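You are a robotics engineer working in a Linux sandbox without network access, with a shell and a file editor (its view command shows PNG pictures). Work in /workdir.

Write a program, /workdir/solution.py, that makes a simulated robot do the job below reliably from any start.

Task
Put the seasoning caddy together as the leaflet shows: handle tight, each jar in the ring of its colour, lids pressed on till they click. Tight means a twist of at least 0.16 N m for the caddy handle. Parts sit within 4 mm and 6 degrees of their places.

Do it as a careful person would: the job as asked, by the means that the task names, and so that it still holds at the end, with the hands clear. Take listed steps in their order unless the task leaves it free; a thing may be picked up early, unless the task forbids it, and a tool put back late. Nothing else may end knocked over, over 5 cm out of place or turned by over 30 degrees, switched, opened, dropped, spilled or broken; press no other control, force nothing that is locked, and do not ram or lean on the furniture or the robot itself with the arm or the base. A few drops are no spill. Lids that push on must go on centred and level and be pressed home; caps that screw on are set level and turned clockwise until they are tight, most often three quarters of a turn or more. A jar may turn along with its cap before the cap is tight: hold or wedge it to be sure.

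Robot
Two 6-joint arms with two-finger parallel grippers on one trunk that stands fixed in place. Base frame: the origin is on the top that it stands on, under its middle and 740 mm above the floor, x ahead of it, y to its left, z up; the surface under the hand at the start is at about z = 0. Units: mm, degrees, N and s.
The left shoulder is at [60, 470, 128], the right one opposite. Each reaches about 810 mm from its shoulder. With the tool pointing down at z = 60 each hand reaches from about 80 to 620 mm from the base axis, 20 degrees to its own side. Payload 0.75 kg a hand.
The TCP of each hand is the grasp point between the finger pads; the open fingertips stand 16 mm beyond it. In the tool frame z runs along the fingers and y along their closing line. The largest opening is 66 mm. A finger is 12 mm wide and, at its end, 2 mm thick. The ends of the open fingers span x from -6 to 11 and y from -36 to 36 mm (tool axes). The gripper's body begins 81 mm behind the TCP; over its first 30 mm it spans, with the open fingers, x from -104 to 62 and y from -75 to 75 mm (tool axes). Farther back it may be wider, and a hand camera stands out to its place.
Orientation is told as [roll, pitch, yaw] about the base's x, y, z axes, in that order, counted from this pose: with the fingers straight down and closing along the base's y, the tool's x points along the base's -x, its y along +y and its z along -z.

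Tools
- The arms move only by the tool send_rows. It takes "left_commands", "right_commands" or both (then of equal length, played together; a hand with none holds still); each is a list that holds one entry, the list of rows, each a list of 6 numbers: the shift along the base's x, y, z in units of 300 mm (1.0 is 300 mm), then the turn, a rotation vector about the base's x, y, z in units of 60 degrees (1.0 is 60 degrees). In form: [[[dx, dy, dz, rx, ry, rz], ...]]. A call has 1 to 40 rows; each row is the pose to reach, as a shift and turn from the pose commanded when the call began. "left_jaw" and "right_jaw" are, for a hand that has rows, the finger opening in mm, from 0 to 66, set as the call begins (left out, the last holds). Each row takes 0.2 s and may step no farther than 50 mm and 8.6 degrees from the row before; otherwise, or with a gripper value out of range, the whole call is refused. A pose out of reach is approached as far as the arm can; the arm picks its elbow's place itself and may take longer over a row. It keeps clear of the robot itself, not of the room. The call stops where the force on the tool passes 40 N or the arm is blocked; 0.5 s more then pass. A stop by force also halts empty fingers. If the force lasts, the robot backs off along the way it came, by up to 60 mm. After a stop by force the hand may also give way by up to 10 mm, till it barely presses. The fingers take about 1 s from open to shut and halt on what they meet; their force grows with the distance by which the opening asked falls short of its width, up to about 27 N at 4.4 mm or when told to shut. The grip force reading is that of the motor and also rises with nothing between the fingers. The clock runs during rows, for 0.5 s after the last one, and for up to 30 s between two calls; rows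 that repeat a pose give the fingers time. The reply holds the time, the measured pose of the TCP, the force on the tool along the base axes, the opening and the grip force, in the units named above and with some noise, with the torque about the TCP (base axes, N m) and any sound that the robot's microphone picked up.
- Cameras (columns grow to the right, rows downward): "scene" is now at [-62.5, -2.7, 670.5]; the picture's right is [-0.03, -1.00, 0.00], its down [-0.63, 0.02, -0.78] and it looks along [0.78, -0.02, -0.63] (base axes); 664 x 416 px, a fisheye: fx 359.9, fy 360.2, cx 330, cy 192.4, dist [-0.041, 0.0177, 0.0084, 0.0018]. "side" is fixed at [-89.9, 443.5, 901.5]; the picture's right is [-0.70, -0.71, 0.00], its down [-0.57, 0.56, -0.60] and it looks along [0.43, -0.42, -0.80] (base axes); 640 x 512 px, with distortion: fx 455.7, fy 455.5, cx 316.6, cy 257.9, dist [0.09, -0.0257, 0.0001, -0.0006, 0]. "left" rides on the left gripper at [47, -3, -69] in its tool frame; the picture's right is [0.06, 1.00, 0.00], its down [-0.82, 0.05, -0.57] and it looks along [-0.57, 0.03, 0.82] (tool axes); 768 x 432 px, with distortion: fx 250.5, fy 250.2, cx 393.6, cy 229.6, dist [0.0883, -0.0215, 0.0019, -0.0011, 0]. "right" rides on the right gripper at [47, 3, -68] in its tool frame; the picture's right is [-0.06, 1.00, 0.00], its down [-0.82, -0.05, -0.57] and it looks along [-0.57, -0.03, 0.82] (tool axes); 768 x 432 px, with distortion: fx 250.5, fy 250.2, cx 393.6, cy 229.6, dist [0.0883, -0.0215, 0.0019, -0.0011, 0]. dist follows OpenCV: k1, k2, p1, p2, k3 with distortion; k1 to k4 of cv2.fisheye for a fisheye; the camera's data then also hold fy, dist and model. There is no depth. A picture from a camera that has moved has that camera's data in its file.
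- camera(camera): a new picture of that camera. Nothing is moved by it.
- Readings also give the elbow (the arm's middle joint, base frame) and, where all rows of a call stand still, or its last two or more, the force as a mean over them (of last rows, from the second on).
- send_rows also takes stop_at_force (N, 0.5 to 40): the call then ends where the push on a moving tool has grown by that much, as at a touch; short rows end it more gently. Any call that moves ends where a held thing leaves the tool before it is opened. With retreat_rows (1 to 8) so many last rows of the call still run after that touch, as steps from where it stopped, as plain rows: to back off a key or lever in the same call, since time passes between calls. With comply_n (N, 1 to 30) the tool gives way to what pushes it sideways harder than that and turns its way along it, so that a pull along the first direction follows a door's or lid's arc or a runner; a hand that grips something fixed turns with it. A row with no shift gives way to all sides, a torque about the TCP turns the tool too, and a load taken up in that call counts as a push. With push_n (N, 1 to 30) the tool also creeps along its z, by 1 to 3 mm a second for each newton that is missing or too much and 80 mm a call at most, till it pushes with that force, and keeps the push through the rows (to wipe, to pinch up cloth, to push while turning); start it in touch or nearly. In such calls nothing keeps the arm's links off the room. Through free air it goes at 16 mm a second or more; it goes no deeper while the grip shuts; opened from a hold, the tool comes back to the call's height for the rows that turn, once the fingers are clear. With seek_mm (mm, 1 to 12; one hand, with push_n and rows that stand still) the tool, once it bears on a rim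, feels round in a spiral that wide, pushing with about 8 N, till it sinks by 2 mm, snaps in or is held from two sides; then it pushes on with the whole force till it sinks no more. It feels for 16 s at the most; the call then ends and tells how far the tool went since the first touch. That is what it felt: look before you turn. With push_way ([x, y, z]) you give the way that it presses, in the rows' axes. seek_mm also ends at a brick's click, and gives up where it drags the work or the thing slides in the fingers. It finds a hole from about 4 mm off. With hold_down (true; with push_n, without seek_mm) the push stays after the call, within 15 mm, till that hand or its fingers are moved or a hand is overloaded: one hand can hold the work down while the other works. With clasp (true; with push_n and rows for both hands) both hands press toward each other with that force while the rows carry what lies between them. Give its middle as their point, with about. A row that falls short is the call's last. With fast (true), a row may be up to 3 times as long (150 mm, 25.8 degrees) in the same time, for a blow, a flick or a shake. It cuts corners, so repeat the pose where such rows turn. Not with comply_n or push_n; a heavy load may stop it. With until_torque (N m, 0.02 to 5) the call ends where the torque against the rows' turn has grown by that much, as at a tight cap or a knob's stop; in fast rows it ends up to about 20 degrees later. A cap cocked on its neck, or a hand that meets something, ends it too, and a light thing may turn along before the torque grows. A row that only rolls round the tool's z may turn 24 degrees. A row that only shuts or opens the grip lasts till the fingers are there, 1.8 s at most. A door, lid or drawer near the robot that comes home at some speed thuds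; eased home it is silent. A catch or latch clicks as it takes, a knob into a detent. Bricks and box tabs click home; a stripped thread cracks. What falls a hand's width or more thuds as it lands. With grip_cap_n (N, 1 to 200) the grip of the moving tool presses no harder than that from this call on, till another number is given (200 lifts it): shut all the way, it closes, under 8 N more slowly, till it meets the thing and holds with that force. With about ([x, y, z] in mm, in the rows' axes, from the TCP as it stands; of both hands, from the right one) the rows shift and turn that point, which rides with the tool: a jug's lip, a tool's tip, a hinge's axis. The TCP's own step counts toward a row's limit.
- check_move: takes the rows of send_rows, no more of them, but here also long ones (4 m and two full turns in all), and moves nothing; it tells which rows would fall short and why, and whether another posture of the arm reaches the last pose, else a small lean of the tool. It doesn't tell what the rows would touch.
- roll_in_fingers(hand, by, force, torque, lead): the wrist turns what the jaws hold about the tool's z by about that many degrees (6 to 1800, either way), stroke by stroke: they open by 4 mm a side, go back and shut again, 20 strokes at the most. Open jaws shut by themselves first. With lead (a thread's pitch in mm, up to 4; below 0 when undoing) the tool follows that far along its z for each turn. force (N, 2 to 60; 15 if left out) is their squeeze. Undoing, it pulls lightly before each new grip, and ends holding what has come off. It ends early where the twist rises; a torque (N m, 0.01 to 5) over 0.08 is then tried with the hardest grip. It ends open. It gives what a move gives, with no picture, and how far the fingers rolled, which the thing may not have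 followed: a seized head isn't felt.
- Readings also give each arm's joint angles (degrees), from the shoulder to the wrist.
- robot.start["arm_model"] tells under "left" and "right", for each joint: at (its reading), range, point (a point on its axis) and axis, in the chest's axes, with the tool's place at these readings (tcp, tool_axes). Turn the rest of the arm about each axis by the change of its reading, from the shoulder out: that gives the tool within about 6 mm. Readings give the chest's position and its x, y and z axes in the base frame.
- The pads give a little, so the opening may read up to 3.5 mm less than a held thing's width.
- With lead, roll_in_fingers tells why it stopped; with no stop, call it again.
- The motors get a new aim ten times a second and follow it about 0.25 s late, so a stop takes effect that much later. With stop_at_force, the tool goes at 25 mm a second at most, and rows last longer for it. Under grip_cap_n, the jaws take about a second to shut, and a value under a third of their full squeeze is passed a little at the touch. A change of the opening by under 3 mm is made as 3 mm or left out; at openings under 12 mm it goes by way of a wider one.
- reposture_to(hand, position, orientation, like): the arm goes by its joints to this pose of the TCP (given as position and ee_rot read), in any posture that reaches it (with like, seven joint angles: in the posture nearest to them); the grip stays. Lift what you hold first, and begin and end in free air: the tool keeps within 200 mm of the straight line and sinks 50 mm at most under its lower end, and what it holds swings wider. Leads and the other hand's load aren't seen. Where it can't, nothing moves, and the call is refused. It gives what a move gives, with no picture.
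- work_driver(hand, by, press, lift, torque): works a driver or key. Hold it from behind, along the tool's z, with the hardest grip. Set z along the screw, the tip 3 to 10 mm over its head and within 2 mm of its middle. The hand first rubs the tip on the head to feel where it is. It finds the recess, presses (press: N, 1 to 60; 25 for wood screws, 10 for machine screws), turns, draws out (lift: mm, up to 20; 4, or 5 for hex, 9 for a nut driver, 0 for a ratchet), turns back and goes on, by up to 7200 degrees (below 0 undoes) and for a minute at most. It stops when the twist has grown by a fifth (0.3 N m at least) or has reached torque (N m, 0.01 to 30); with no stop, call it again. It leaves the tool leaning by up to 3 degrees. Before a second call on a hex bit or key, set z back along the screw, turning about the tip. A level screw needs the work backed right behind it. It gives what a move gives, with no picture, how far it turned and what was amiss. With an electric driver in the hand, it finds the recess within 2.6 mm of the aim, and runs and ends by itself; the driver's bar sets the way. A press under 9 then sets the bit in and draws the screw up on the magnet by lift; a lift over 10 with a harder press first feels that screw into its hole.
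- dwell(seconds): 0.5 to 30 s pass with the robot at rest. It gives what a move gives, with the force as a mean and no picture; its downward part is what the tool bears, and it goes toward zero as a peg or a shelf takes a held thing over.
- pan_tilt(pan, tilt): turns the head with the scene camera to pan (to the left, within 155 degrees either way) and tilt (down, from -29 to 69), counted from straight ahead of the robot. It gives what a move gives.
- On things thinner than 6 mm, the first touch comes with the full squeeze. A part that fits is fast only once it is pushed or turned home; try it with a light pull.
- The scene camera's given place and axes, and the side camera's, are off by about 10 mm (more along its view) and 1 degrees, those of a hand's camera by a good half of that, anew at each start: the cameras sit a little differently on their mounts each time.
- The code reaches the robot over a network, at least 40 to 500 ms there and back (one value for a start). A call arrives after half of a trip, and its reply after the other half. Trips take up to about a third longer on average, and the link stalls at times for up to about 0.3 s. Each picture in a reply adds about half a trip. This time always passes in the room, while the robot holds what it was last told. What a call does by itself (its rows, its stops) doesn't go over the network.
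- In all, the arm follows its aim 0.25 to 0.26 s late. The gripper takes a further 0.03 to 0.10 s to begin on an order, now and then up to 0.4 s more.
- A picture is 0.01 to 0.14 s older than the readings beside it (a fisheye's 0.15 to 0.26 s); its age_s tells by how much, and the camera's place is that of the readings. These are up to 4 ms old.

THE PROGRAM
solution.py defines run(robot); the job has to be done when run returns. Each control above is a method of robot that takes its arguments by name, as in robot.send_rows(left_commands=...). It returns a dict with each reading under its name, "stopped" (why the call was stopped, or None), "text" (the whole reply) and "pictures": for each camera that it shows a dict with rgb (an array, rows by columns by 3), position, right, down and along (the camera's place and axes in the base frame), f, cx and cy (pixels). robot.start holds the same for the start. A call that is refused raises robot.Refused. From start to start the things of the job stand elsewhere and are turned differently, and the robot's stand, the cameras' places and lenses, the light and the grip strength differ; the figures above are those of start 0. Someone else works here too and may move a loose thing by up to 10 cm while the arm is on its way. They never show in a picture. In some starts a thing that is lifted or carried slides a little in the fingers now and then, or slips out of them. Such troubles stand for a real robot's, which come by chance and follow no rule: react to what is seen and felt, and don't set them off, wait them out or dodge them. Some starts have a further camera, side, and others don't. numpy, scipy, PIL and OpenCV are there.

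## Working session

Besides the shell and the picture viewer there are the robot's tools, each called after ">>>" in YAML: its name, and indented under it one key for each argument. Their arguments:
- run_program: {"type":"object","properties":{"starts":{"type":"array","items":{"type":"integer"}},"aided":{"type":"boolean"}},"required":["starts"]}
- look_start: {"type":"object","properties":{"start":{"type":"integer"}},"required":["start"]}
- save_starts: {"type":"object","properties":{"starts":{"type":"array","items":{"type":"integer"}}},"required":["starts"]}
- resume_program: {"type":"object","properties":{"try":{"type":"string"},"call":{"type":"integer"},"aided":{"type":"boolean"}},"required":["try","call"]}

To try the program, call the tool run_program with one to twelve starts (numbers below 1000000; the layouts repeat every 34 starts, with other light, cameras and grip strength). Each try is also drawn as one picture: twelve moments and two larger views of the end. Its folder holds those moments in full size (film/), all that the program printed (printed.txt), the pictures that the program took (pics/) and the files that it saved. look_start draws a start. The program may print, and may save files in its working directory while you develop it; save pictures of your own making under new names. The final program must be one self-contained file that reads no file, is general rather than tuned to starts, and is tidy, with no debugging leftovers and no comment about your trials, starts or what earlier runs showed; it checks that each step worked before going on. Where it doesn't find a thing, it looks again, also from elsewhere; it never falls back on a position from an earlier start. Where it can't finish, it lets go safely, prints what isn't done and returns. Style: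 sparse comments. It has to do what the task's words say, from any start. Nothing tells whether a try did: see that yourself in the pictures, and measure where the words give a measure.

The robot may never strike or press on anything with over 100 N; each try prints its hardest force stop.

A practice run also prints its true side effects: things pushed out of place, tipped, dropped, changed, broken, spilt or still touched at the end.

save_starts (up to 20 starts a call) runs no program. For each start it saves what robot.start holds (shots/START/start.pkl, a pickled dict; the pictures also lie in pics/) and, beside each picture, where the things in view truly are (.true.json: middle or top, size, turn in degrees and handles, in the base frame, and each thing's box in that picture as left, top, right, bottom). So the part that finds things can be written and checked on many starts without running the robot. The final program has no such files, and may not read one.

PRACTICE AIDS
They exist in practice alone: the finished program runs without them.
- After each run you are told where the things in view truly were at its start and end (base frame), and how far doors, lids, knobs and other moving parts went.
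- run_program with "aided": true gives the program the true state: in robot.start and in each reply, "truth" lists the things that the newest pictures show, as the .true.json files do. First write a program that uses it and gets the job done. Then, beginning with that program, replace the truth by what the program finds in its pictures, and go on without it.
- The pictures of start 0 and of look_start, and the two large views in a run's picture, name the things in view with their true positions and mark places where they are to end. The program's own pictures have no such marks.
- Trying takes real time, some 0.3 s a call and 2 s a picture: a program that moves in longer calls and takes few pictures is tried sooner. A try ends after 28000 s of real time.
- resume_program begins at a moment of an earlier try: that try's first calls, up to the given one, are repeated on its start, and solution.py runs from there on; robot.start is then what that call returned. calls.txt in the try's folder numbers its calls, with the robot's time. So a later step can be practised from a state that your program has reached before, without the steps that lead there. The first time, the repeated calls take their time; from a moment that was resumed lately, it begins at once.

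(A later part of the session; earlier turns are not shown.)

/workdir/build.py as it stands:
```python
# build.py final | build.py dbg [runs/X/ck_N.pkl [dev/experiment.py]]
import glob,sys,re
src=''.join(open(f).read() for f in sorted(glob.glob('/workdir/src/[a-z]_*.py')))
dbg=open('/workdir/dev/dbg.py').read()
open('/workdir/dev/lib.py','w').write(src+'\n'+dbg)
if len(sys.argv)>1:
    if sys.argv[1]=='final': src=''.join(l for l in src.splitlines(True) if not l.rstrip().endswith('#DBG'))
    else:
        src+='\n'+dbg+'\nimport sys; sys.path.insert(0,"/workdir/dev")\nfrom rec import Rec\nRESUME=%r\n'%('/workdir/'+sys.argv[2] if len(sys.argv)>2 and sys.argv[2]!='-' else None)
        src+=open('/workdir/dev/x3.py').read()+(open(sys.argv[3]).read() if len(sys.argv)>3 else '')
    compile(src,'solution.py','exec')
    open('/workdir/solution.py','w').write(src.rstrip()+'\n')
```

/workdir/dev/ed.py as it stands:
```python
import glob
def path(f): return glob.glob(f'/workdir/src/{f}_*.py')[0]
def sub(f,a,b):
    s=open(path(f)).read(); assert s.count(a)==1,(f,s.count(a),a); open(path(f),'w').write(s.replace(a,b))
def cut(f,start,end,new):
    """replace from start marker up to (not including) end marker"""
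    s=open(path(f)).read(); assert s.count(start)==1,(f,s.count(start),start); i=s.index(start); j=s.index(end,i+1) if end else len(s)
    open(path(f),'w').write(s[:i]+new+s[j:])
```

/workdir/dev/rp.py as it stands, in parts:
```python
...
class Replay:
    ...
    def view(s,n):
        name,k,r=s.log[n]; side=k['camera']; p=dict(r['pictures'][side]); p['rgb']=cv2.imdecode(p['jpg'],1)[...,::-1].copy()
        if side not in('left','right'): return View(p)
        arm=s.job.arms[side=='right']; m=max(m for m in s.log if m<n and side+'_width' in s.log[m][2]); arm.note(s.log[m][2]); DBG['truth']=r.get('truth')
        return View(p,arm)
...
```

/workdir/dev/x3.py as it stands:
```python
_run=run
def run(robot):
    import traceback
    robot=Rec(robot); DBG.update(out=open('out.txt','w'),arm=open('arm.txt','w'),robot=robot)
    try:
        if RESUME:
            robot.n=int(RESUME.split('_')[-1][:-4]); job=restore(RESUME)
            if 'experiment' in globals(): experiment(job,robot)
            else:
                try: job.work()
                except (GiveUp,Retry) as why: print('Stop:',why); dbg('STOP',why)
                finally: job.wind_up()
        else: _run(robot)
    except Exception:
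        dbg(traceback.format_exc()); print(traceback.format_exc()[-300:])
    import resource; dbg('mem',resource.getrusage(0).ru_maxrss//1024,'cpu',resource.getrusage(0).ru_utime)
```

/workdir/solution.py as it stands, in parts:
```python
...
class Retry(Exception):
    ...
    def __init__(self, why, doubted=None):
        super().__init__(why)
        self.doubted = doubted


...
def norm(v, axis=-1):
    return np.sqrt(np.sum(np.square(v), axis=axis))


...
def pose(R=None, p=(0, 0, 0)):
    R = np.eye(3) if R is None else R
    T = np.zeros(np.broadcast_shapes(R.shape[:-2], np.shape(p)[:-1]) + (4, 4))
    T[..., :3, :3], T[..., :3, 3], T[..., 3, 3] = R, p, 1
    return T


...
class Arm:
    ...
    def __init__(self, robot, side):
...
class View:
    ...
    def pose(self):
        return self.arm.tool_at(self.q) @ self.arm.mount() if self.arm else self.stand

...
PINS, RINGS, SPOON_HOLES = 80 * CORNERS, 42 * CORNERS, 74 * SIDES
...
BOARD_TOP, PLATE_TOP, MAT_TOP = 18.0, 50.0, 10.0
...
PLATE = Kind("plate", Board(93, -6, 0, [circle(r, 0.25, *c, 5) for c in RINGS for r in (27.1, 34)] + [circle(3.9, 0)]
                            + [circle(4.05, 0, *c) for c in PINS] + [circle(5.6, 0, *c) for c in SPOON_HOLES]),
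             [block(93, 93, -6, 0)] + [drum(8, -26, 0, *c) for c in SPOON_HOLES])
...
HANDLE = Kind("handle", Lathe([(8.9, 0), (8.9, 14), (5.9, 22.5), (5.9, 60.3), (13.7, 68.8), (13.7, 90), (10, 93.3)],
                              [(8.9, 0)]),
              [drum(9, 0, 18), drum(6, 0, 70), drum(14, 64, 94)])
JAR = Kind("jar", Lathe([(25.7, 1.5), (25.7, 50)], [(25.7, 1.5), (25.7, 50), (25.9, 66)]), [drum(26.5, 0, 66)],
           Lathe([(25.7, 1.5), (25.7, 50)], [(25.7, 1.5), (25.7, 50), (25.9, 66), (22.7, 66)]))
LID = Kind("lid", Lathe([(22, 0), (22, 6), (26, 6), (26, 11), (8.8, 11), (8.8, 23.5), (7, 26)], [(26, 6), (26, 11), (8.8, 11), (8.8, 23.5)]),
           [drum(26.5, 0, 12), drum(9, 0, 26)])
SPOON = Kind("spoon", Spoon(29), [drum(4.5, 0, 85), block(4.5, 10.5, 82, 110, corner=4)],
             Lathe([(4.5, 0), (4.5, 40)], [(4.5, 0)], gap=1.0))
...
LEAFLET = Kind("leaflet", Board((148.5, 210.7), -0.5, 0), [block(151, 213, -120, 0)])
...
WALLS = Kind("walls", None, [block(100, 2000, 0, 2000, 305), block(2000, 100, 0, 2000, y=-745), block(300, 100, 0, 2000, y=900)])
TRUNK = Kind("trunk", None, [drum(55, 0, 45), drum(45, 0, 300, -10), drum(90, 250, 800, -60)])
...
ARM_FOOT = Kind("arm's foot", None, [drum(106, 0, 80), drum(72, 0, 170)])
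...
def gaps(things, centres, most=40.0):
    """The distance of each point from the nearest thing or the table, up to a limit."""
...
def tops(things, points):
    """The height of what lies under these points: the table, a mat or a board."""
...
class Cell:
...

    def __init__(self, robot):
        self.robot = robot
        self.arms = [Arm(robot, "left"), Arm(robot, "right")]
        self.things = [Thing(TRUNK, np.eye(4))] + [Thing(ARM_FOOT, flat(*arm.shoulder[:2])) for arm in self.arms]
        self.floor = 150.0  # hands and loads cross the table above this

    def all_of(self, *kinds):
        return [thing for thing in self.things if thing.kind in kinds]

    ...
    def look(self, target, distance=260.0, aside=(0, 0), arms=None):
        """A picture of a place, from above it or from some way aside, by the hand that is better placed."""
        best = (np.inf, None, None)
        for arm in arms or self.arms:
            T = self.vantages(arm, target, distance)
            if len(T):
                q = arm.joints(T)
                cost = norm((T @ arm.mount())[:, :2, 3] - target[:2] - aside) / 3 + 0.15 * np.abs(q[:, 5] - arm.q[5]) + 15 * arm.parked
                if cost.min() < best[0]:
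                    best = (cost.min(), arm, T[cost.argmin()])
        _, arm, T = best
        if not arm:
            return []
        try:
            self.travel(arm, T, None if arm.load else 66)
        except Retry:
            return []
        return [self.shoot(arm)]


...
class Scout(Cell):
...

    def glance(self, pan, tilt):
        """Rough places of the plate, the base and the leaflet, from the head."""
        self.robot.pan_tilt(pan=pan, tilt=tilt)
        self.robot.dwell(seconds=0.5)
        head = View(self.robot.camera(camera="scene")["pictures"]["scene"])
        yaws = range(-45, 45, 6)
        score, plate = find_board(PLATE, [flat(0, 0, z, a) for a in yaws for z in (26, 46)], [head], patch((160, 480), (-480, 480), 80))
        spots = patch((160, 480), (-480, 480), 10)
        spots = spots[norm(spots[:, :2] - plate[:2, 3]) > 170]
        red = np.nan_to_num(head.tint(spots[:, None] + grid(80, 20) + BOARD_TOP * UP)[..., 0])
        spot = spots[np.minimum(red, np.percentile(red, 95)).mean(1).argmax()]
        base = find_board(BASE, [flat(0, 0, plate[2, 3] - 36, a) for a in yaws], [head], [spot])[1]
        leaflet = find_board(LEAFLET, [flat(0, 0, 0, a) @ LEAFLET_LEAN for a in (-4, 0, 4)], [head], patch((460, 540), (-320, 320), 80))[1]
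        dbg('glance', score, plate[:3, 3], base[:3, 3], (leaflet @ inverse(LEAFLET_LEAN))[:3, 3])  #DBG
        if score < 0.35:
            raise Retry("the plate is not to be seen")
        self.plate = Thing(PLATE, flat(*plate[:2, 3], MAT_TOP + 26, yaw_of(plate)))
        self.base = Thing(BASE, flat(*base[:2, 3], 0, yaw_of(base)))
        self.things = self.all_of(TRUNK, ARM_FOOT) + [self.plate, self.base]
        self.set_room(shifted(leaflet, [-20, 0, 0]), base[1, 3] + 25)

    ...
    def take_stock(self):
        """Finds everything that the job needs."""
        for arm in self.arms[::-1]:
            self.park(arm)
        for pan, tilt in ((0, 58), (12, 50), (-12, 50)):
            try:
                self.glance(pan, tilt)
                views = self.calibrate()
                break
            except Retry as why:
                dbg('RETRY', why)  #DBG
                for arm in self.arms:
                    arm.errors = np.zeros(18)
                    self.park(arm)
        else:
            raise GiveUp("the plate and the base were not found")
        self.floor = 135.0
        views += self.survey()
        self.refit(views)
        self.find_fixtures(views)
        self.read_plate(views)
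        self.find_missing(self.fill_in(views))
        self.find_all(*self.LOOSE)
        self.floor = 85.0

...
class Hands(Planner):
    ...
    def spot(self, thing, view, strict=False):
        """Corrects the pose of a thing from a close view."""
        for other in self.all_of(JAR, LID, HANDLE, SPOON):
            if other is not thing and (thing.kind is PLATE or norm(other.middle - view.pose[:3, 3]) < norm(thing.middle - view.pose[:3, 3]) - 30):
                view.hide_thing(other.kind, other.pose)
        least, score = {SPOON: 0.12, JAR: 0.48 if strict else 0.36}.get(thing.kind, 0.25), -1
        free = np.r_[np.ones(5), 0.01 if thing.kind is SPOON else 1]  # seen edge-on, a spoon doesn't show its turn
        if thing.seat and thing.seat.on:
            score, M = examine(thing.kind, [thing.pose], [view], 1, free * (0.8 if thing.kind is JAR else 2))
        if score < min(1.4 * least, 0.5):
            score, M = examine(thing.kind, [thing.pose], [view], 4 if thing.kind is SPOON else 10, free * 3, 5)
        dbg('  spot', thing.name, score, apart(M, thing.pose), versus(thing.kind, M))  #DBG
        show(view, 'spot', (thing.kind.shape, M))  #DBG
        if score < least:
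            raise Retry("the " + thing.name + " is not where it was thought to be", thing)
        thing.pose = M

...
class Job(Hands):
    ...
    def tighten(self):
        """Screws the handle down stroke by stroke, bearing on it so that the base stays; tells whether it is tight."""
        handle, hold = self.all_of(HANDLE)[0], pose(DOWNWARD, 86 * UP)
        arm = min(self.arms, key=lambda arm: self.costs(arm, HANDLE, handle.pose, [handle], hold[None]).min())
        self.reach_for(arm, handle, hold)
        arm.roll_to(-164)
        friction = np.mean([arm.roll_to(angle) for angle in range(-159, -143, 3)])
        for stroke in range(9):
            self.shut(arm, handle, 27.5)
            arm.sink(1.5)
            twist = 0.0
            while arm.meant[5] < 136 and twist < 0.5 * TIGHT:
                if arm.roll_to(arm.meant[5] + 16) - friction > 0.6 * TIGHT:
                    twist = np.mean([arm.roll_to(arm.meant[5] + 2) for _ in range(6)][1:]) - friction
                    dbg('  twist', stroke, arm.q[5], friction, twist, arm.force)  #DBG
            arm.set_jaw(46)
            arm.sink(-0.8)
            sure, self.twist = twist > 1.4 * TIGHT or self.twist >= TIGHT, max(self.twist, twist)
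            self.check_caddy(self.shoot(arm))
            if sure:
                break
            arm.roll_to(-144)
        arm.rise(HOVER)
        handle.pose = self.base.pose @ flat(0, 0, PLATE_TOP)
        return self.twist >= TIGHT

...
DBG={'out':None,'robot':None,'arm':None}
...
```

>>> resume_program:
  try: "041_start148"
  call: 157
  aided: true

```text
start 148: the program ran to its end; ended at 548 s after 140 calls; force stops 0; side effects: none; picture: runs/042_start148/film.png
truly, at the start (base frame, mm): caddy base middle [298.0, -43.0, 31.0], turned -89.0 degrees; brass spacer middle [183.0, 380.0, 13.0], turned -114.0 degrees; brass spacer middle [151.0, 189.0, 13.0], turned -55.0 degrees; brass spacer middle [499.0, 281.0, 13.0], turned 16.0 degrees; brass spacer middle [201.0, 186.0, 13.0], turned 144.0 degrees; jar holder plate middle [337.0, 202.0, 23.0], turned -89.0 degrees; chilli flake jar middle [518.0, -318.0, 33.0], turned 146.0 degrees; seasoning spoon middle [420.0, -210.0, 65.0], turned -90.0 degrees; sugar jar middle [340.0, -274.0, 43.0], turned -90.0 degrees; seasoning spoon middle [420.0, -280.0, 65.0], turned -90.0 degrees; peanut jar middle [367.0, -354.0, 43.0], turned 114.0 degrees; seasoning spoon middle [420.0, -350.0, 65.0], turned -90.0 degrees; green chilli jar middle [329.0, -527.0, 33.0], turned -128.0 degrees; seasoning spoon middle [420.0, -420.0, 65.0], turned -90.0 degrees; caddy handle middle [499.0, 390.0, 12.0], turned -12.0 degrees; jar lid middle [241.0, -378.0, 23.0], turned 13.0 degrees
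truly, at the end (base frame, mm): caddy base middle [297.0, -42.0, 31.0], turned -90.0 degrees; brass spacer middle [377.0, 38.0, 31.0], turned 169.0 degrees; brass spacer middle [377.0, -121.0, 31.0], turned -129.0 degrees; brass spacer middle [217.0, -122.0, 31.0], turned 2.0 degrees; brass spacer middle [217.0, 38.0, 31.0], turned -41.0 degrees; jar holder plate middle [296.0, -43.0, 37.0], turned -90.0 degrees; chilli flake jar middle [518.0, -318.0, 33.0], turned 146.0 degrees; seasoning spoon middle [420.0, -210.0, 65.0], turned -90.0 degrees; sugar jar middle [340.0, -274.0, 43.0], turned -90.0 degrees; seasoning spoon middle [420.0, -280.0, 65.0], turned -90.0 degrees; peanut jar middle [367.0, -354.0, 43.0], turned 114.0 degrees; seasoning spoon middle [420.0, -350.0, 65.0], turned -90.0 degrees; green chilli jar middle [329.0, -527.0, 33.0], turned -128.0 degrees; seasoning spoon middle [420.0, -420.0, 65.0], turned -90.0 degrees; caddy handle middle [499.0, 390.0, 12.0], turned -12.0 degrees; jar lid middle [241.0, -378.0, 23.0], turned 13.0 degrees
Not done: 1 x handle
Not done: 4 x jar
Not done: 4 x lid
Not done: 4 x spoon
Not done: the handle isn't tight
```

```bash
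cd /workdir && cat runs/042_start148/out.txt | grep -v "sink\|closed" | cut -c1-190
```

```text
157 plan spacer [379 35.4 31.2] 0.00 left hold 3 cost 0.28 0.00 0.13 to [399 -11.2 18.1] 0.00 True
159   spot spacer 0.72 [0.2 0 0 0 0 0] T[2.6 -3.5 0.2] tilt 0/0
161     arrive [-0.9 -0.1 -1.8] 0.91
166   load 14.50 0.73 45 [0.2 -0.1 -0.6 -0.3 0.6 -0.3] 0.75 45 [0.3 -0.1 -0.8 -0.4 0.6 -0.1]  T[2.2 -3.9 0.4] tilt 0/1
166   caddy 0.12 173 [0.2 0.3 0.3 0 0 0.2] 0.10 146 [-8.3 -4.1 0.3 0 0 1.6] T[57.6 -72.0 0.4] tilt 0/0 yaw 21.2
166 RETRY the caddy is not where it was
170   load 14.50 0.66 44 [-0.3 0 -0.2 0.2 -0.8 0.3] 0.72 45 [3.3 0.3 -3.4 0.4 6.2 0.1]  T[3.7 -2.1 0.7] tilt 0/0
171     arrive [-0.7 -3.3 7.1] 3.41
171    probe [0 0] [-0.7 -3.3 11.1]
175   spot spacer 0.32 [-9.3 -0.6 0 0 0 0] T[13.7 -3.6 5.0] tilt 0/90
182 find_large base 0.60 [-55.5 69.9 0 0 0 -22.1]
182 plan spacer [236 119 23.0] 0.00 left hold 4 cost 1.00 0.56 0.00 to [379 34.5 18.1] 0.00 True
185   spot spacer 0.11 [5.7 4.8 0 0 0 0] T[19.3 1.1 5.0] tilt 0/90
185 RETRY the spacer is not where it was thought to be
194 found spacer None 0.60 [225 121 17.6] 91.24
194 plan spacer [190 379 13.6] 0.01 left hold 2 cost 3.35 2.56 0.00 to [379 34.5 18.1] 0.00 True
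196   spot spacer 0.67 [-0.1 0.4 0.1 0 0 0] T[6.5 -1.0 0.7] tilt 0/0
198     arrive [0.4 -0.2 -0.4] 0.44
203   load 14.50 0.81 44 [0.4 0.2 0.2 0 -0.2 -0.2] 0.81 44 [0.3 0.2 0.3 -0.1 -0.1 -0.1]  T[2.5 -2.8 0.7] tilt 0/0
203   caddy 0.90 81 [0.7 0.7 -0.5 0 0 -0.2] 0.65 103 [1.1 1.2 0.3 0 0.1 -1.4] T[2.6 -1.8 -0.3] tilt 0/0 yaw -1.2
204     arrive [1.1 2.6 -3.0] 2.85
205     arrive [0.7 1.2 -0.1] 1.39
206     arrive [0.9 -1.0 4.5] 1.30
207     arrive [0.2 -0.5 1.6] 0.58
215    probe [0 0] [0.1 -1.1 -35.4]
219   spot spacer 0.67 [-0.5 -0.6 0.1 0 0 0] T[2.4 -3.7 -0.3] tilt 0/0
219 DONE spacer [-0.5 -0.6 0.1] 401.00 344.40
219 plan spacer [225 121 17.6] 91.24 right hold 19 cost 11.87 2.00 0.00 to [220 35.5 17.7] 0.00 True
220   bent right [214 120 75.6] 17.07 [0 0 0]
224   spot spacer 0.49 [0.2 -0.7 -0.2 0.1 -2.2 0.1] T[3.7 -3.0 -1.1] tilt 91/90
226     arrive [-0.2 0 -3.4] 0.22
227     arrive [0.1 0.1 -0.9] 0.19
232   load 14.90 0.27 71 [0.3 0.7 -0.1 -0.1 -3.6 1.2] 0.91 73 [1.2 1.0 3.4 -0.4 5.2 -1.0] alt T[0.6 -0.5 -0.7] tilt 6/0
232   caddy 0.24 31 [-0.3 -0.1 0 0 0 0.1] 0.78 29 [7.2 5.8 -0.2 0 0 6.0] T[9.8 4.1 -0.5] tilt 0/0 yaw 5.8
233     arrive [1.5 -0.6 -0.7] 1.60
234     arrive [0 0.4 -0.7] 0.36
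239    probe [0 0] [-1.9 0.7 -18.2]
243   spot spacer 0.05 [-1.2 0.5 0 0 0 0] T[1.7 -1.0 -0.3] tilt 0/0
243 RETRY the spacer is not where it was thought to be
254 seated spacer 0.78 [-0.7 0 0.3 0 0 0] T[2.2 -1.5 0] tilt 0/0
254 DONE spacer [-0.7 0 0.3] 475.70 479.50
254 plan plate [282 264 23.0] 0.00 left hold 49 cost 0.00 0.00 0.00 to [300 -44.8 49.7] 0.00 True
257   caddy 0.82 234 [-0.5 -0.1 0.6 0 -0.1 -0.1] 0.83 234 [-0.5 -0.1 0.6 0 -0.1 -0.1] T[2.0 -1.9 0.3] tilt 0/0 yaw -0.3
259   spot plate 0.05 [7.7 -9.1 -0.2 0 0 -0.2] T[-54.7 52.2 -0.2] tilt 0/0 yaw -21.0
259 RETRY the plate is not where it was thought to be
268 find_large plate 0.78 [66.9 -64.0 0 0 0 20.3]
268 plan plate [349 200 23.0] 0.00 left hold 58 cost 1.00 1.00 0.00 to [299 -44.9 50.3] 0.00 True
270   caddy 0.91 100 [-0.2 -0.2 -0.5 0 0 -0.1] 0.91 100 [-0.2 -0.2 -0.5 0 0 -0.1] T[1.9 -2.1 -0.2] tilt 0/0 yaw -0.4
272   spot plate 0.59 [-0.4 -0.1 -0.2 0 0 -0.1] T[4.2 -2.9 -0.2] tilt 0/0 yaw -0.5
274     arrive [1.3 1.1 -0.1] 1.68
275     arrive [-0.6 1.1 0.4] 1.23
280   load 29.00 0.66 167 [-0.1 0.2 -0.5 -0.1 0.4 -0.3] 0.67 167 [-0.1 0.2 -0.5 -0.1 0.4 -0.3]  T[1.6 -2.5 0.4] tilt 1/1 yaw -0.2
281     arrive [4.2 0.6 1.7] 4.58
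282     arrive [-1.6 -0.3 -1.8] 1.98
283     arrive [-1.4 0 -3.5] 1.55
284     arrive [-1.1 -0.4 -1.2] 1.37
289    probe [0 0] [-1.4 -0.9 -10.2]
293   spot plate 0.57 [-0.8 -0.4 0.1 0 0 0.2] T[2.1 -2.5 -0.1] tilt 0/0 yaw -0.2
293 DONE plate [-0.8 -0.4 0.1] 538.80 483.90
297 mem 163 cpu 12.17
```

```bash
cd /workdir && cat > dev/t123.py <<'EOF'
import glob,re,numpy as np,collections
D=collections.defaultdict(list)
for r in sorted(glob.glob('runs/03[2-9]_*')+glob.glob('runs/041_*')):
    kind=None
    for l in open(r+'/out.txt'):
        m=re.match(r'\d+ plan (\w+) .* to \[(.*?)\] (\S+) (\w+)',l)
        if m:
            z=float(m[2].split()[2]); kind=(m[1],round(float(m[3]))>5) if (m[4]=='False' or m[1]=='jar') and z<(40 if float(m[3])>5 else 14) else None
        if 'RETRY' in l: kind=None
        m=re.match(r'(\d+) +probe \[.*?\] \[(.*?)\]',l)
        if m and kind: D[kind].append(float(m[2].split()[2])); kind=None
for k,v in D.items(): print(k,len(v),np.sort(v))
EOF
python3 dev/t123.py; sed -n 1,216p src/b_arm.py
```

```text
('spacer', True) 7 [-0.2 -0.1  0.1  0.1  0.2  0.3  0.8]
('spacer', False) 2 [0.7 1. ]
('handle', True) 6 [-0.4 -0.1  0.   0.4  0.5  1.6]
('jar', False) 8 [0.5 0.6 0.6 0.6 0.9 0.9 1.4 1.4]
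# ---------------------------------------------------------------- arms

ELBOW_SET, UPPER_RISE, FOREARM, WRIST_TO_TCP = 59.55, 300.0, 300.0, 199.8
JOINT_LOW = np.array([-170.0, -100, 24, -100, 14, -167])
JOINT_HIGH = np.array([170.0, 67, 174, 100, 122, 167])
JOINT_PLAY = np.array([0.25, 0.54, 0.47, 0.12, 0.13, 0.29])
JOINT_GIVE = np.array([0.4, 0.54, 0.56, 1.0, 1.8, 1.8])  # degrees a N m
BUMP = 12.0  # N, more than the joints' friction shows


def forward(q):
    """The tool's pose from the shoulder for joint angles q."""
    q = np.asarray(q, float)
    upper = spin(2, q[..., 0]) @ spin(1, q[..., 1])
    fore = upper @ spin(1, q[..., 2])
    R = fore @ spin(2, q[..., 3]) @ spin(1, q[..., 4]) @ spin(2, q[..., 5])
    return pose(R, upper @ [ELBOW_SET, 0, UPPER_RISE] + fore[..., 2] * FOREARM + R[..., 2] * WRIST_TO_TCP)


def backward(T):
    """Joint angles for poses from the shoulder; the elbow's is negative beyond reach."""
    wrist = T[..., :3, 3] - T[..., :3, 2] * WRIST_TO_TCP
    out, high = norm(wrist[..., :2]), wrist[..., 2]
    upper, bent = np.hypot(ELBOW_SET, UPPER_RISE), np.arctan2(ELBOW_SET, UPPER_RISE)
    cosine = (out ** 2 + high ** 2 - upper ** 2 - FOREARM ** 2) / (2 * upper * FOREARM)
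    fold = np.arccos(np.clip(cosine, -1, 1))
    lift = np.arctan2(out, high) - np.arctan2(FOREARM * np.sin(fold), upper + FOREARM * np.cos(fold)) - bent
    q0, q1, q2 = bearing(wrist), np.degrees(lift), np.degrees(fold + bent)
    W = np.swapaxes(spin(2, q0) @ spin(1, q1 + q2), -1, -2) @ T[..., :3, :3]
    q5 = np.degrees(np.arctan2(W[..., 2, 1], -W[..., 2, 0]))
    return np.stack([q0, q1, q2 - 500 * np.maximum(cosine - 1, 0), bearing(W[..., :3, 2]), lean_of(W), q5], -1)


def sag(q):
    """By how much the joints' aims must differ from q to bear the arm's weight."""
    upper, fore = np.sin(np.radians([q[..., 1] + 11.2, q[..., 1] + q[..., 2]]))
    tool = forward(q * [0, 1, 1, 1, 1, 1])[..., 0, 2]
    elbow = 0.55 * fore + 0.2 * tool
    return -np.stack([0 * tool, 0.85 * upper + elbow, elbow, 0 * tool, 0.3 * tool, 0 * tool], -1)


def straight(A, B, step=20.0, angle=6.0):
    """Poses along a straight line, without the first."""
    shift, rotation = B[:3, 3] - A[:3, 3], twist(B @ inverse(A))[3:]
    n = int(max(norm(shift) / step, norm(rotation) / angle)) + 1
    t = np.arange(1, n + 1)[:, None] / n
    return pose(turn(t * rotation) @ A[:3, :3], A[:3, 3] + t * shift)


class Arm:
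    """One arm. Poses are true ones: the readings put right by the calibration."""

    SPREAD = np.array([0.8, 0.6, 0.6, 2.5, 2.5, 3.5, 5.0, 4.0, 6.0, 0.6, 0.6, 0.6,
                       1.5, 1.5, 0.5, 0.1, 0.1, 0.1])

    def __init__(self, robot, side):
        self.robot, self.side = robot, side
        start = robot.start
        self.shoulder = np.add(start["arm_model"][side]["point"][1], start["chest position"])
        self.errors = np.zeros(18)  # joint offsets, camera mount, shoulder mount
        self.note(start)
        self.anchor()
        self.lens = inverse(self.read_pose(start)) @ camera_pose(start["pictures"][side])
        self.load, self.grip = None, None  # the thing held, and its pose in the tool's frame
        self.parked, self.clicked = False, False

    def read_pose(self, reply):
        R = Rotation.from_euler("xyz", reply[self.side + "_ee_rot"], degrees=True).as_matrix()
        return pose(R @ DOWNWARD, reply[self.side + "_position"])

    def note(self, reply):
        self.q = backward(shifted(self.read_pose(reply), -self.shoulder))
        self.width, self.force = reply[self.side + "_width"], np.array(reply[self.side + "_contact_force"])
        self.clock = reply["clock"]  #DBG

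    def tool_at(self, q, errors=None):
        errors = self.errors if errors is None else errors
        return shifted(untwist(errors[12:]) @ forward(q + errors[:6]), self.shoulder)

    def mount(self, errors=None):
        errors = self.errors if errors is None else errors
        return pose(turn(errors[9:12]) @ self.lens[:3, :3], self.lens[:3, 3] + errors[6:9])

    @property
    def tool(self):
        return self.tool_at(self.q)

    def joints(self, T):
        q = backward(inverse(untwist(self.errors[12:])) @ shifted(T, -self.shoulder)) - self.errors[:6]
        q[..., 5] = wrap(q[..., 5])
        return q

    def slack(self, T):
        """How many degrees the tightest joint has to spare at these poses."""
        q = self.joints(T)
        return np.minimum(q - JOINT_LOW, JOINT_HIGH - q).min(-1)

    def within_reach(self, T, pull=0.0):
        """The pose, drawn toward the middle of the arm's range as far as needed, and then some."""
        out = (T[:3, 3] - self.shoulder) * [1, 1, 0]
        options = shifted(T, np.arange(0, 200, 5)[:, None] * unit(out) * np.sign(350 - norm(out)))
        return options[min(np.argmax(self.slack(options) > -1) + int(pull / 5), 39)]

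    def route(self, A, B):
        """Poses from A to B by the joints, with a load kept as level as the arm allows."""
        ends = self.joints(np.array([A, B]))
        steps = np.abs(apart(*(self.tool_at(np.linspace(*ends, 13)[part]) for part in (slice(1, 13), slice(12)))))
        t = np.linspace(0, 1, int(12 * max(norm(steps[:, :3]).max() / 44, norm(steps[:, 3:]).max() / 7.6)) + 2)[1:, None]
        path = self.tool_at(ends[0] + t * (ends[1] - ends[0]))
        if self.load:
            axes = path[:, :3, :3] @ self.grip[:3, 2]
            wanted = unit((1 - t) * (A[:3, :3] @ self.grip[:3, 2]) + t * axes[-1])
            righting = np.array([swing(a, b) for a, b in zip(axes, wanted)])
            for share in (1, 0.6, 0.3) if norm(righting).max() < 60 else ():
                level = pose(turn(share * righting) @ path[:, :3, :3], path[:, :3, 3])
                if self.load.kind is JAR or self.slack(level).min() > -1.5:
                    return level
        return path

    def aims_for(self, joints):
        """The aims that lead through these joint angles, each joint aimed ahead by its friction band."""
        last, aims = self.meant, [self.aim]
        lead = self.aim - last - sag(last)
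        for q in joints:
            moves = np.abs(q - last) > 0.04
            lead = np.where(moves, np.sign(q - last) * JOINT_PLAY, lead * [0, 1, 1, 1, 1, 1])
            last = np.where(moves, q, last)
            aim = last + sag(last) + lead
            step = apart(forward(aim), forward(aims[-1]))
            aims += list(np.linspace(aims[-1], aim, int(max(norm(step[:3]) / 47, norm(step[3:]) / 8.2)) + 2)[1:])
        return np.array(aims[1:])

    def send(self, aims, jaw=None, learn=0.0):
        """Plays the aims as rows. A share of the miss, in free air, is put down to the aim lying elsewhere."""
        T, origin = forward(aims), forward(self.aim)
        rows = np.c_[(T[:, :3, 3] - origin[:3, 3]) / 300, twist(T @ inverse(origin))[:, 3:] / 60]
        options = {self.side + "_commands": [rows.round(6).tolist()]}
        if jaw is not None:
            options[self.side + "_jaw"] = float(np.clip(jaw, 0, 66))
        expected = self.q
        for middle in aims - sag(aims):
            expected = np.clip(expected, middle - JOINT_PLAY, middle + JOINT_PLAY)
        try:
            reply = self.robot.send_rows(**options)
        except self.robot.Refused as why:
            raise Retry(f"a move was refused: {why}")
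        self.note(reply)
        self.clicked |= "snap" in reply["text"] or "click" in reply["text"]
        self.aim = aims[-1] + learn * (self.q - expected)
        dbg(self.side, len(rows), 'learn', learn, 'miss', apart(forward(self.q), forward(expected)), 'dq', 10 * (self.q - expected), 'q', self.q, 'F', self.force, 'w', self.width, reply['stopped'] or '', to='arm')  #DBG
        if reply["stopped"] or "out of reach" in reply["text"]:
            self.anchor()
        return reply

    def anchor(self):
        """Takes up the aim anew after the robot has set it by itself."""
        self.aim, self.meant, self.landings = self.q + sag(self.q), self.q, 0

    def run(self, joints, jaw=None, learn=1.0, pressing=False):
        if np.minimum(joints - JOINT_LOW, JOINT_HIGH - joints).min() < -6:
            raise Retry("a pose is out of reach")
        aims, self.meant = self.aims_for(joints), joints[-1]
        if learn == 1:
            self.landings = 0
        for part in np.array_split(aims, (len(aims) + 39) // 40):
            reply = self.send(part, jaw, learn)
            if reply["stopped"] and not pressing:
                raise Retry("the hand was stopped: " + reply["stopped"])
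        return reply

    def follow(self, path, **options):
        return self.run(self.joints(path), **options)

    def rise(self, height, **options):
        goal = self.within_reach(shifted(self.tool, height * UP))
        return self.follow(np.concatenate([straight(self.tool, goal, 15), [goal]]), **options)

    def sink_to(self, T, **options):
        return self.follow(np.concatenate([straight(self.tool_at(self.meant), T, 5), [T]]), learn=0.0, **options)

    def sink(self, depth, **options):
        return self.sink_to(shifted(self.tool_at(self.meant), -depth * UP), **options)

    def roll_to(self, angle):
        """Turns the last joint alone; gives the torque against a clockwise turn."""
        path = np.linspace(self.meant, np.r_[self.meant[:5], angle], int(abs(angle - self.meant[5]) / 8.1) + 2)
        return self.run(path[1:], learn=0.0)[self.side + "_wrist_torque"][2]

    def push(self, force):
        """Presses straight down by so much more: each joint is aimed as far ahead as it gives."""
        levers = (forward(self.q + np.eye(6))[:, 2, 3] - forward(self.q)[2, 3]) * np.degrees(0.001)
        return self.run(np.tile(self.meant - force * levers * JOINT_GIVE, (2, 1)), learn=0.0, pressing=True)

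    def relax(self):
        """Stops pressing, and stays where it is."""
        self.meant, ease = self.q, self.q + sag(self.q)
        return self.send(np.linspace(self.aim, ease, int(np.abs(ease - self.aim).max() / 2) + 2)[1:])

    def set_jaw(self, width):
        return self.send(self.aim[None], width)

    def arrive(self, T, points, within, tries=4, stroke=1.0):
        """Comes down on a pose, always from the same side, till these points of the tool are true to it or it meets something."""
        q = self.joints(T)
        back = self.joints(shifted(T, 12 * UP)) - q
        back = stroke * np.where(back < 0, -1, 1) * np.maximum(np.abs(back), 0.5)
        for attempt in range(tries):
            self.landings += 1
            self.run(q + back * np.array([1, 1, 0.5, 0, 0])[:, None], learn=max(0.9 / self.landings, 0.25))
            miss = carry(self.tool, points) - carry(T, points)
            dbg('    arrive', miss.mean(0), norm(miss[:, :2]).max())  #DBG
            there = norm(miss[:, :2]).max() < within * (1 + 0.15 * attempt) and np.abs(miss[:, 2]).max() < 3
            if there or miss[:, 2].min() > 3 and self.force[2] > BUMP:
                break
```

```bash
cd /workdir && cat src/a_geom.py; sed -n 33,81p src/e_rig.py; grep -n "DBG" src/*.py | grep -v "dbg(\|show(" 
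```

```text
"""Assembles the seasoning caddy: spacers, plate, handle, jars, lids, spoons. Units: mm, degrees."""
import functools
import itertools

import cv2
import numpy as np
from scipy.spatial.transform import Rotation

UP = np.array([0.0, 0.0, 1.0])
DOWNWARD = np.diag([-1.0, 1.0, -1.0])
CORNERS = np.array([(1, 1), (-1, 1), (-1, -1), (1, -1)], float)


class Retry(Exception):
    """A step went wrong in a way that a fresh look at the doubted thing may mend."""

    def __init__(self, why, doubted=None):
        super().__init__(why)
        self.doubted = doubted


class GiveUp(Exception):
    """The job can't be finished."""


# ---------------------------------------------------------------- geometry

def norm(v, axis=-1):
    return np.sqrt(np.sum(np.square(v), axis=axis))


def unit(v):
    v = np.asarray(v, float)
    return v / (norm(v)[..., None] + 1e-12)


def wrap(angle, period=360.0):
    return (angle + period / 2) % period - period / 2


def turn(vector):
    return Rotation.from_rotvec(vector, degrees=True).as_matrix()


def spin(axis, angle):
    """Rotation matrices about one coordinate axis."""
    angle = np.radians(angle)
    R = np.zeros(np.shape(angle) + (3, 3))
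    i, j = (axis + 1) % 3, (axis + 2) % 3
    R[..., axis, axis] = 1
    R[..., i, i] = R[..., j, j] = np.cos(angle)
    R[..., j, i] = np.sin(angle)
    R[..., i, j] = -np.sin(angle)
    return R


def swing(a, b):
    """The shortest rotation vector that takes direction a to b."""
    axis = np.cross(a, b)
    if norm(axis) < 1e-9 and np.dot(a, b) < 0:
        return 180 * unit(np.cross(a, [0.6, 0.8, 0.0]))
    return unit(axis) * np.degrees(np.arctan2(norm(axis), np.dot(a, b)))


def pose(R=None, p=(0, 0, 0)):
    R = np.eye(3) if R is None else R
    T = np.zeros(np.broadcast_shapes(R.shape[:-2], np.shape(p)[:-1]) + (4, 4))
    T[..., :3, :3], T[..., :3, 3], T[..., 3, 3] = R, p, 1
    return T


def flat(x, y, z=0.0, yaw=0.0):
    return pose(spin(2, yaw), (x, y, z))


def inverse(T):
    R = np.swapaxes(T[..., :3, :3], -1, -2)
    return pose(R, -(R @ T[..., :3, 3:])[..., 0])


def carry(T, points):
    return np.asarray(points, float) @ np.swapaxes(T[..., :3, :3], -1, -2) + (
        T[:3, 3] if T.ndim == 2 else T[..., None, :3, 3])


def shifted(T, shift):
    return pose(T[..., :3, :3], T[..., :3, 3] + shift)


def twist(T):
    return np.concatenate([T[..., :3, 3], Rotation.from_matrix(T[..., :3, :3]).as_rotvec(degrees=True)], -1)


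def apart(A, B):
    """The shift and the rotation vector that take pose B to A."""
    return np.concatenate([A[..., :3, 3] - B[..., :3, 3], twist(A @ inverse(B))[..., 3:]], -1)


def untwist(x):
    x = np.asarray(x, float)
    return pose(turn(x[..., 3:]), x[..., :3])


def yaw_of(T):
    return np.degrees(np.arctan2(T[..., 1, 0] - T[..., 0, 1], T[..., 0, 0] + T[..., 1, 1]))


def levelled(T):
    return flat(*T[:3, 3], yaw_of(T))


def bearing(v):
    return np.degrees(np.arctan2(v[..., 1], v[..., 0]))


def lean_of(T):
    return np.degrees(np.arccos(np.clip(T[..., 2, 2], -1, 1)))


def tool_turn(yaw, pitch=0.0, roll=0.0):
    """Fingers down; a positive pitch lowers the camera's side of the hand."""
    return spin(2, yaw) @ spin(1, -np.asarray(pitch, float)) @ spin(0, roll) @ DOWNWARD


class Rig:
    """Calibrates the arms on sightings of level things that stand still."""

    FLOOR = np.diag([0.15, 0.15, 0.15, 0.05, 0.05, 0.05]) ** 2

    def __init__(self, arms):
        self.arms, self.marks, self.heights, self.sightings = arms, [], [], {}

    def mark(self, M):
        self.marks.append(np.r_[M[:3, 3], yaw_of(M)])
        self.heights.append(M[2, 3])
        return len(self.marks) - 1

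    def place_of(self, mark):
        return flat(*self.marks[mark])

    def add(self, view, mark, fit):
        noise = np.linalg.inv(fit.information + 1e-3 * np.eye(6)) + self.FLOOR
        self.sightings[id(view), mark] = (self.arms.index(view.arm), view.q, mark, inverse(view.pose) @ fit.pose,
                                          np.linalg.cholesky(np.linalg.inv(noise)).T)

    def forget(self, view, mark):
        self.sightings.pop((id(view), mark), None)

    def solve(self, rounds=2):
        side, q, mark, seen, whiten = (np.array(column) for column in zip(*self.sightings.values()))
        n = len(Arm.SPREAD)

        def misfit(x):
            marks, found = x[2 * n:].reshape(-1, 4), np.zeros_like(seen)
            for i, arm in enumerate(self.arms):
                errors = x[i * n:i * n + n]
                found[side == i] = arm.tool_at(q[side == i], errors) @ arm.mount(errors) @ seen[side == i]
            gap = apart(found, pose(spin(2, marks[mark, 3]), marks[mark, :3]))
            return np.r_[(whiten @ gap[..., None]).ravel(), x[:2 * n] / np.tile(Arm.SPREAD, 2), (marks[:, 2] - self.heights) / 0.3]

        x = np.concatenate([arm.errors for arm in self.arms] + self.marks)
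        for _ in range(rounds):
            miss = misfit(x)
            J = np.stack([misfit(x + 0.01 * e) - miss for e in np.eye(len(x))], 1) / 0.01
            weight = np.ones(len(miss))
            for _ in range(10):
                step = -np.linalg.solve(J.T @ (J * weight[:, None]) + 1e-4 * np.eye(len(x)), J.T @ (weight * miss))
                self.strain = np.sum((miss + J @ step)[:6 * len(q)].reshape(-1, 6) ** 2, 1)
                weight[:6 * len(q)] = np.repeat(1 / (1 + self.strain / 15), 6)
            x = x + step
        self.arms[0].errors, self.arms[1].errors, self.marks = x[:n], x[n:2 * n], list(x[2 * n:].reshape(-1, 4))


src/b_arm.py:74:        self.clock = reply["clock"]  #DBG
src/g_cell.py:102:        DBG['truth'] = reply.get('truth')  #DBG
src/k_job.py:10:        self.kept = {}  #DBG
src/k_job.py:20:                checkpoint(self)  #DBG
src/k_job.py:156:            seats = self.kept.setdefault(kind, seats)  #DBG
src/k_job.py:160:                if self.twist >= TIGHT: continue  #DBG
```

```bash
cd /workdir && cat > dev/e41.py <<'EOF'
from ed import *
sub('i','''    def glance(self, pan, tilt):''','''    def __init__(self, robot):
        super().__init__(robot)
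        self.plate = self.base = self.rack = self.rig = None
        self.table = None  # its bounds in x and y
        self.rings = {}  # their places on the plate, by colour

    def glance(self, pan, tilt):''')
sub('e','''        self.arms, self.marks, self.heights, self.sightings = arms, [], [], {}
''','''        self.arms, self.marks, self.heights, self.sightings = arms, [], [], {}
        self.strain = None  # how badly each sighting fits
''')
EOF
cd dev && python3 e41.py && cd .. && python3 build.py final && cp solution.py final_043.py && grep -n "dbg\|DBG\|show(\|versus\|checkpoint" solution.py; wc solution.py; python3 - <<'EOF'
import ast,re
src=open('/workdir/solution.py').read(); t=ast.parse(src)
names=[n.name for n in ast.walk(t) if isinstance(n,(ast.FunctionDef,ast.ClassDef))]+[x.id for n in t.body if isinstance(n,ast.Assign) for y in n.targets for x in ast.walk(y) if isinstance(x,ast.Name)]
print('unused:',[n for n in set(names) if len(re.findall(r'\b'+n+r'\b',src))<2])
for f in ast.walk(t):
    if isinstance(f,ast.FunctionDef):
        st={n.id for n in ast.walk(f) if isinstance(n,ast.Name) and isinstance(n.ctx,ast.Store)}|{a.arg for a in f.args.args}; ld={n.id for n in ast.walk(f) if isinstance(n,ast.Name) and isinstance(n.ctx,ast.Load)}
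        if st-ld-{'_','self'}: print(f.name,st-ld-{'_','self'})
    if isinstance(f,ast.ExceptHandler) and f.name and not any(isinstance(n,ast.Name) and n.id==f.name for n in ast.walk(f)): print('except',f.lineno)
print(max(map(len,src.splitlines())),sum(len(l)>140 for l in src.splitlines()))
EOF
```

```text
  2047  13015 101232 solution.py
unused: []
tighten {'stroke'}
except 1374
151 5
```

```bash
cd /workdir && cat > dev/e42.py <<'EOF'
from ed import *
sub('i','''            except Retry as why:
                dbg('RETRY', why)  #DBG
                for arm in self.arms:''','''            except Retry:
                dbg('RETRY calibration')  #DBG
                for arm in self.arms:''')
sub('k','for stroke in range(9):','for _ in range(9):')
sub('k',"dbg('  twist', stroke, arm.q[5]","dbg('  twist', arm.q[5]")
EOF
cd dev && python3 e42.py && cd .. && python3 build.py final && awk 'length>140{print FILENAME":"FNR": "$0}' solution.py
```

```text
solution.py:725:                           + [Lathe([(7.9, 18), (7.9, 44), (2.9, 44), (2.9, 60), (1.9, 62)], [(7.8, 18), (7.9, 44), (2.8, 44.4), (1.9, 62)])]),
solution.py:736: LID = Kind("lid", Lathe([(22, 0), (22, 6), (26, 6), (26, 11), (8.8, 11), (8.8, 23.5), (7, 26)], [(26, 6), (26, 11), (8.8, 11), (8.8, 23.5)]),
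solution.py:1354:         spots = spots[(gaps(self.all_of(WALLS, LEAFLET, ARM_FOOT, TRUNK), spots) > 15) & (tops(self.things, spots) <= MAT_TOP) & (spots[:, 0] < 570)]
solution.py:1556:     PLATE: Grip((0, 0, -3), 10, 30, 52, STEEP, [flat(*42 * side, 0, bearing(side) + a) for side in SIDES for a in (0, 180)], np.c_[PINS, np.zeros(4)]),
solution.py:1708:             if other is not thing and (thing.kind is PLATE or norm(other.middle - view.pose[:3, 3]) < norm(thing.middle - view.pose[:3, 3]) - 30):
```

```bash
cd /workdir && cat > dev/e43.py <<'EOF'
from ed import *
sub('d','''(2.9, 60), (1.9, 62)], [(7.8, 18)''','''(2.9, 60), (1.9, 62)],
                                   [(7.8, 18)''')
sub('d','''(8.8, 23.5), (7, 26)], [(26, 6)''','''(8.8, 23.5), (7, 26)],
                        [(26, 6)''')
sub('i','''        spots = spots[(gaps(self.all_of(WALLS, LEAFLET, ARM_FOOT, TRUNK), spots) > 15) & (tops(self.things, spots) <= MAT_TOP) & (spots[:, 0] < 570)]
''','''        clear = gaps(self.all_of(WALLS, LEAFLET, ARM_FOOT, TRUNK), spots) > 15
        spots = spots[clear & (tops(self.things, spots) <= MAT_TOP) & (spots[:, 0] < 570)]
''')
sub('j','''for a in (0, 180)], np.c_[PINS''','''for a in (0, 180)],
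                np.c_[PINS''')
sub('j','''        for other in self.all_of(JAR, LID, HANDLE, SPOON):
            if other is not thing and (thing.kind is PLATE or norm(other.middle - view.pose[:3, 3]) < norm(thing.middle - view.pose[:3, 3]) - 30):
''','''        eye = view.pose[:3, 3]
        for other in self.all_of(JAR, LID, HANDLE, SPOON):
            if other is not thing and (thing.kind is PLATE or norm(other.middle - eye) < norm(thing.middle - eye) - 30):
''')
EOF
cd dev && python3 e43.py && cd .. && python3 build.py final && cp solution.py final_043.py && python3 -c "import solution"
```

```text
(no output)
```

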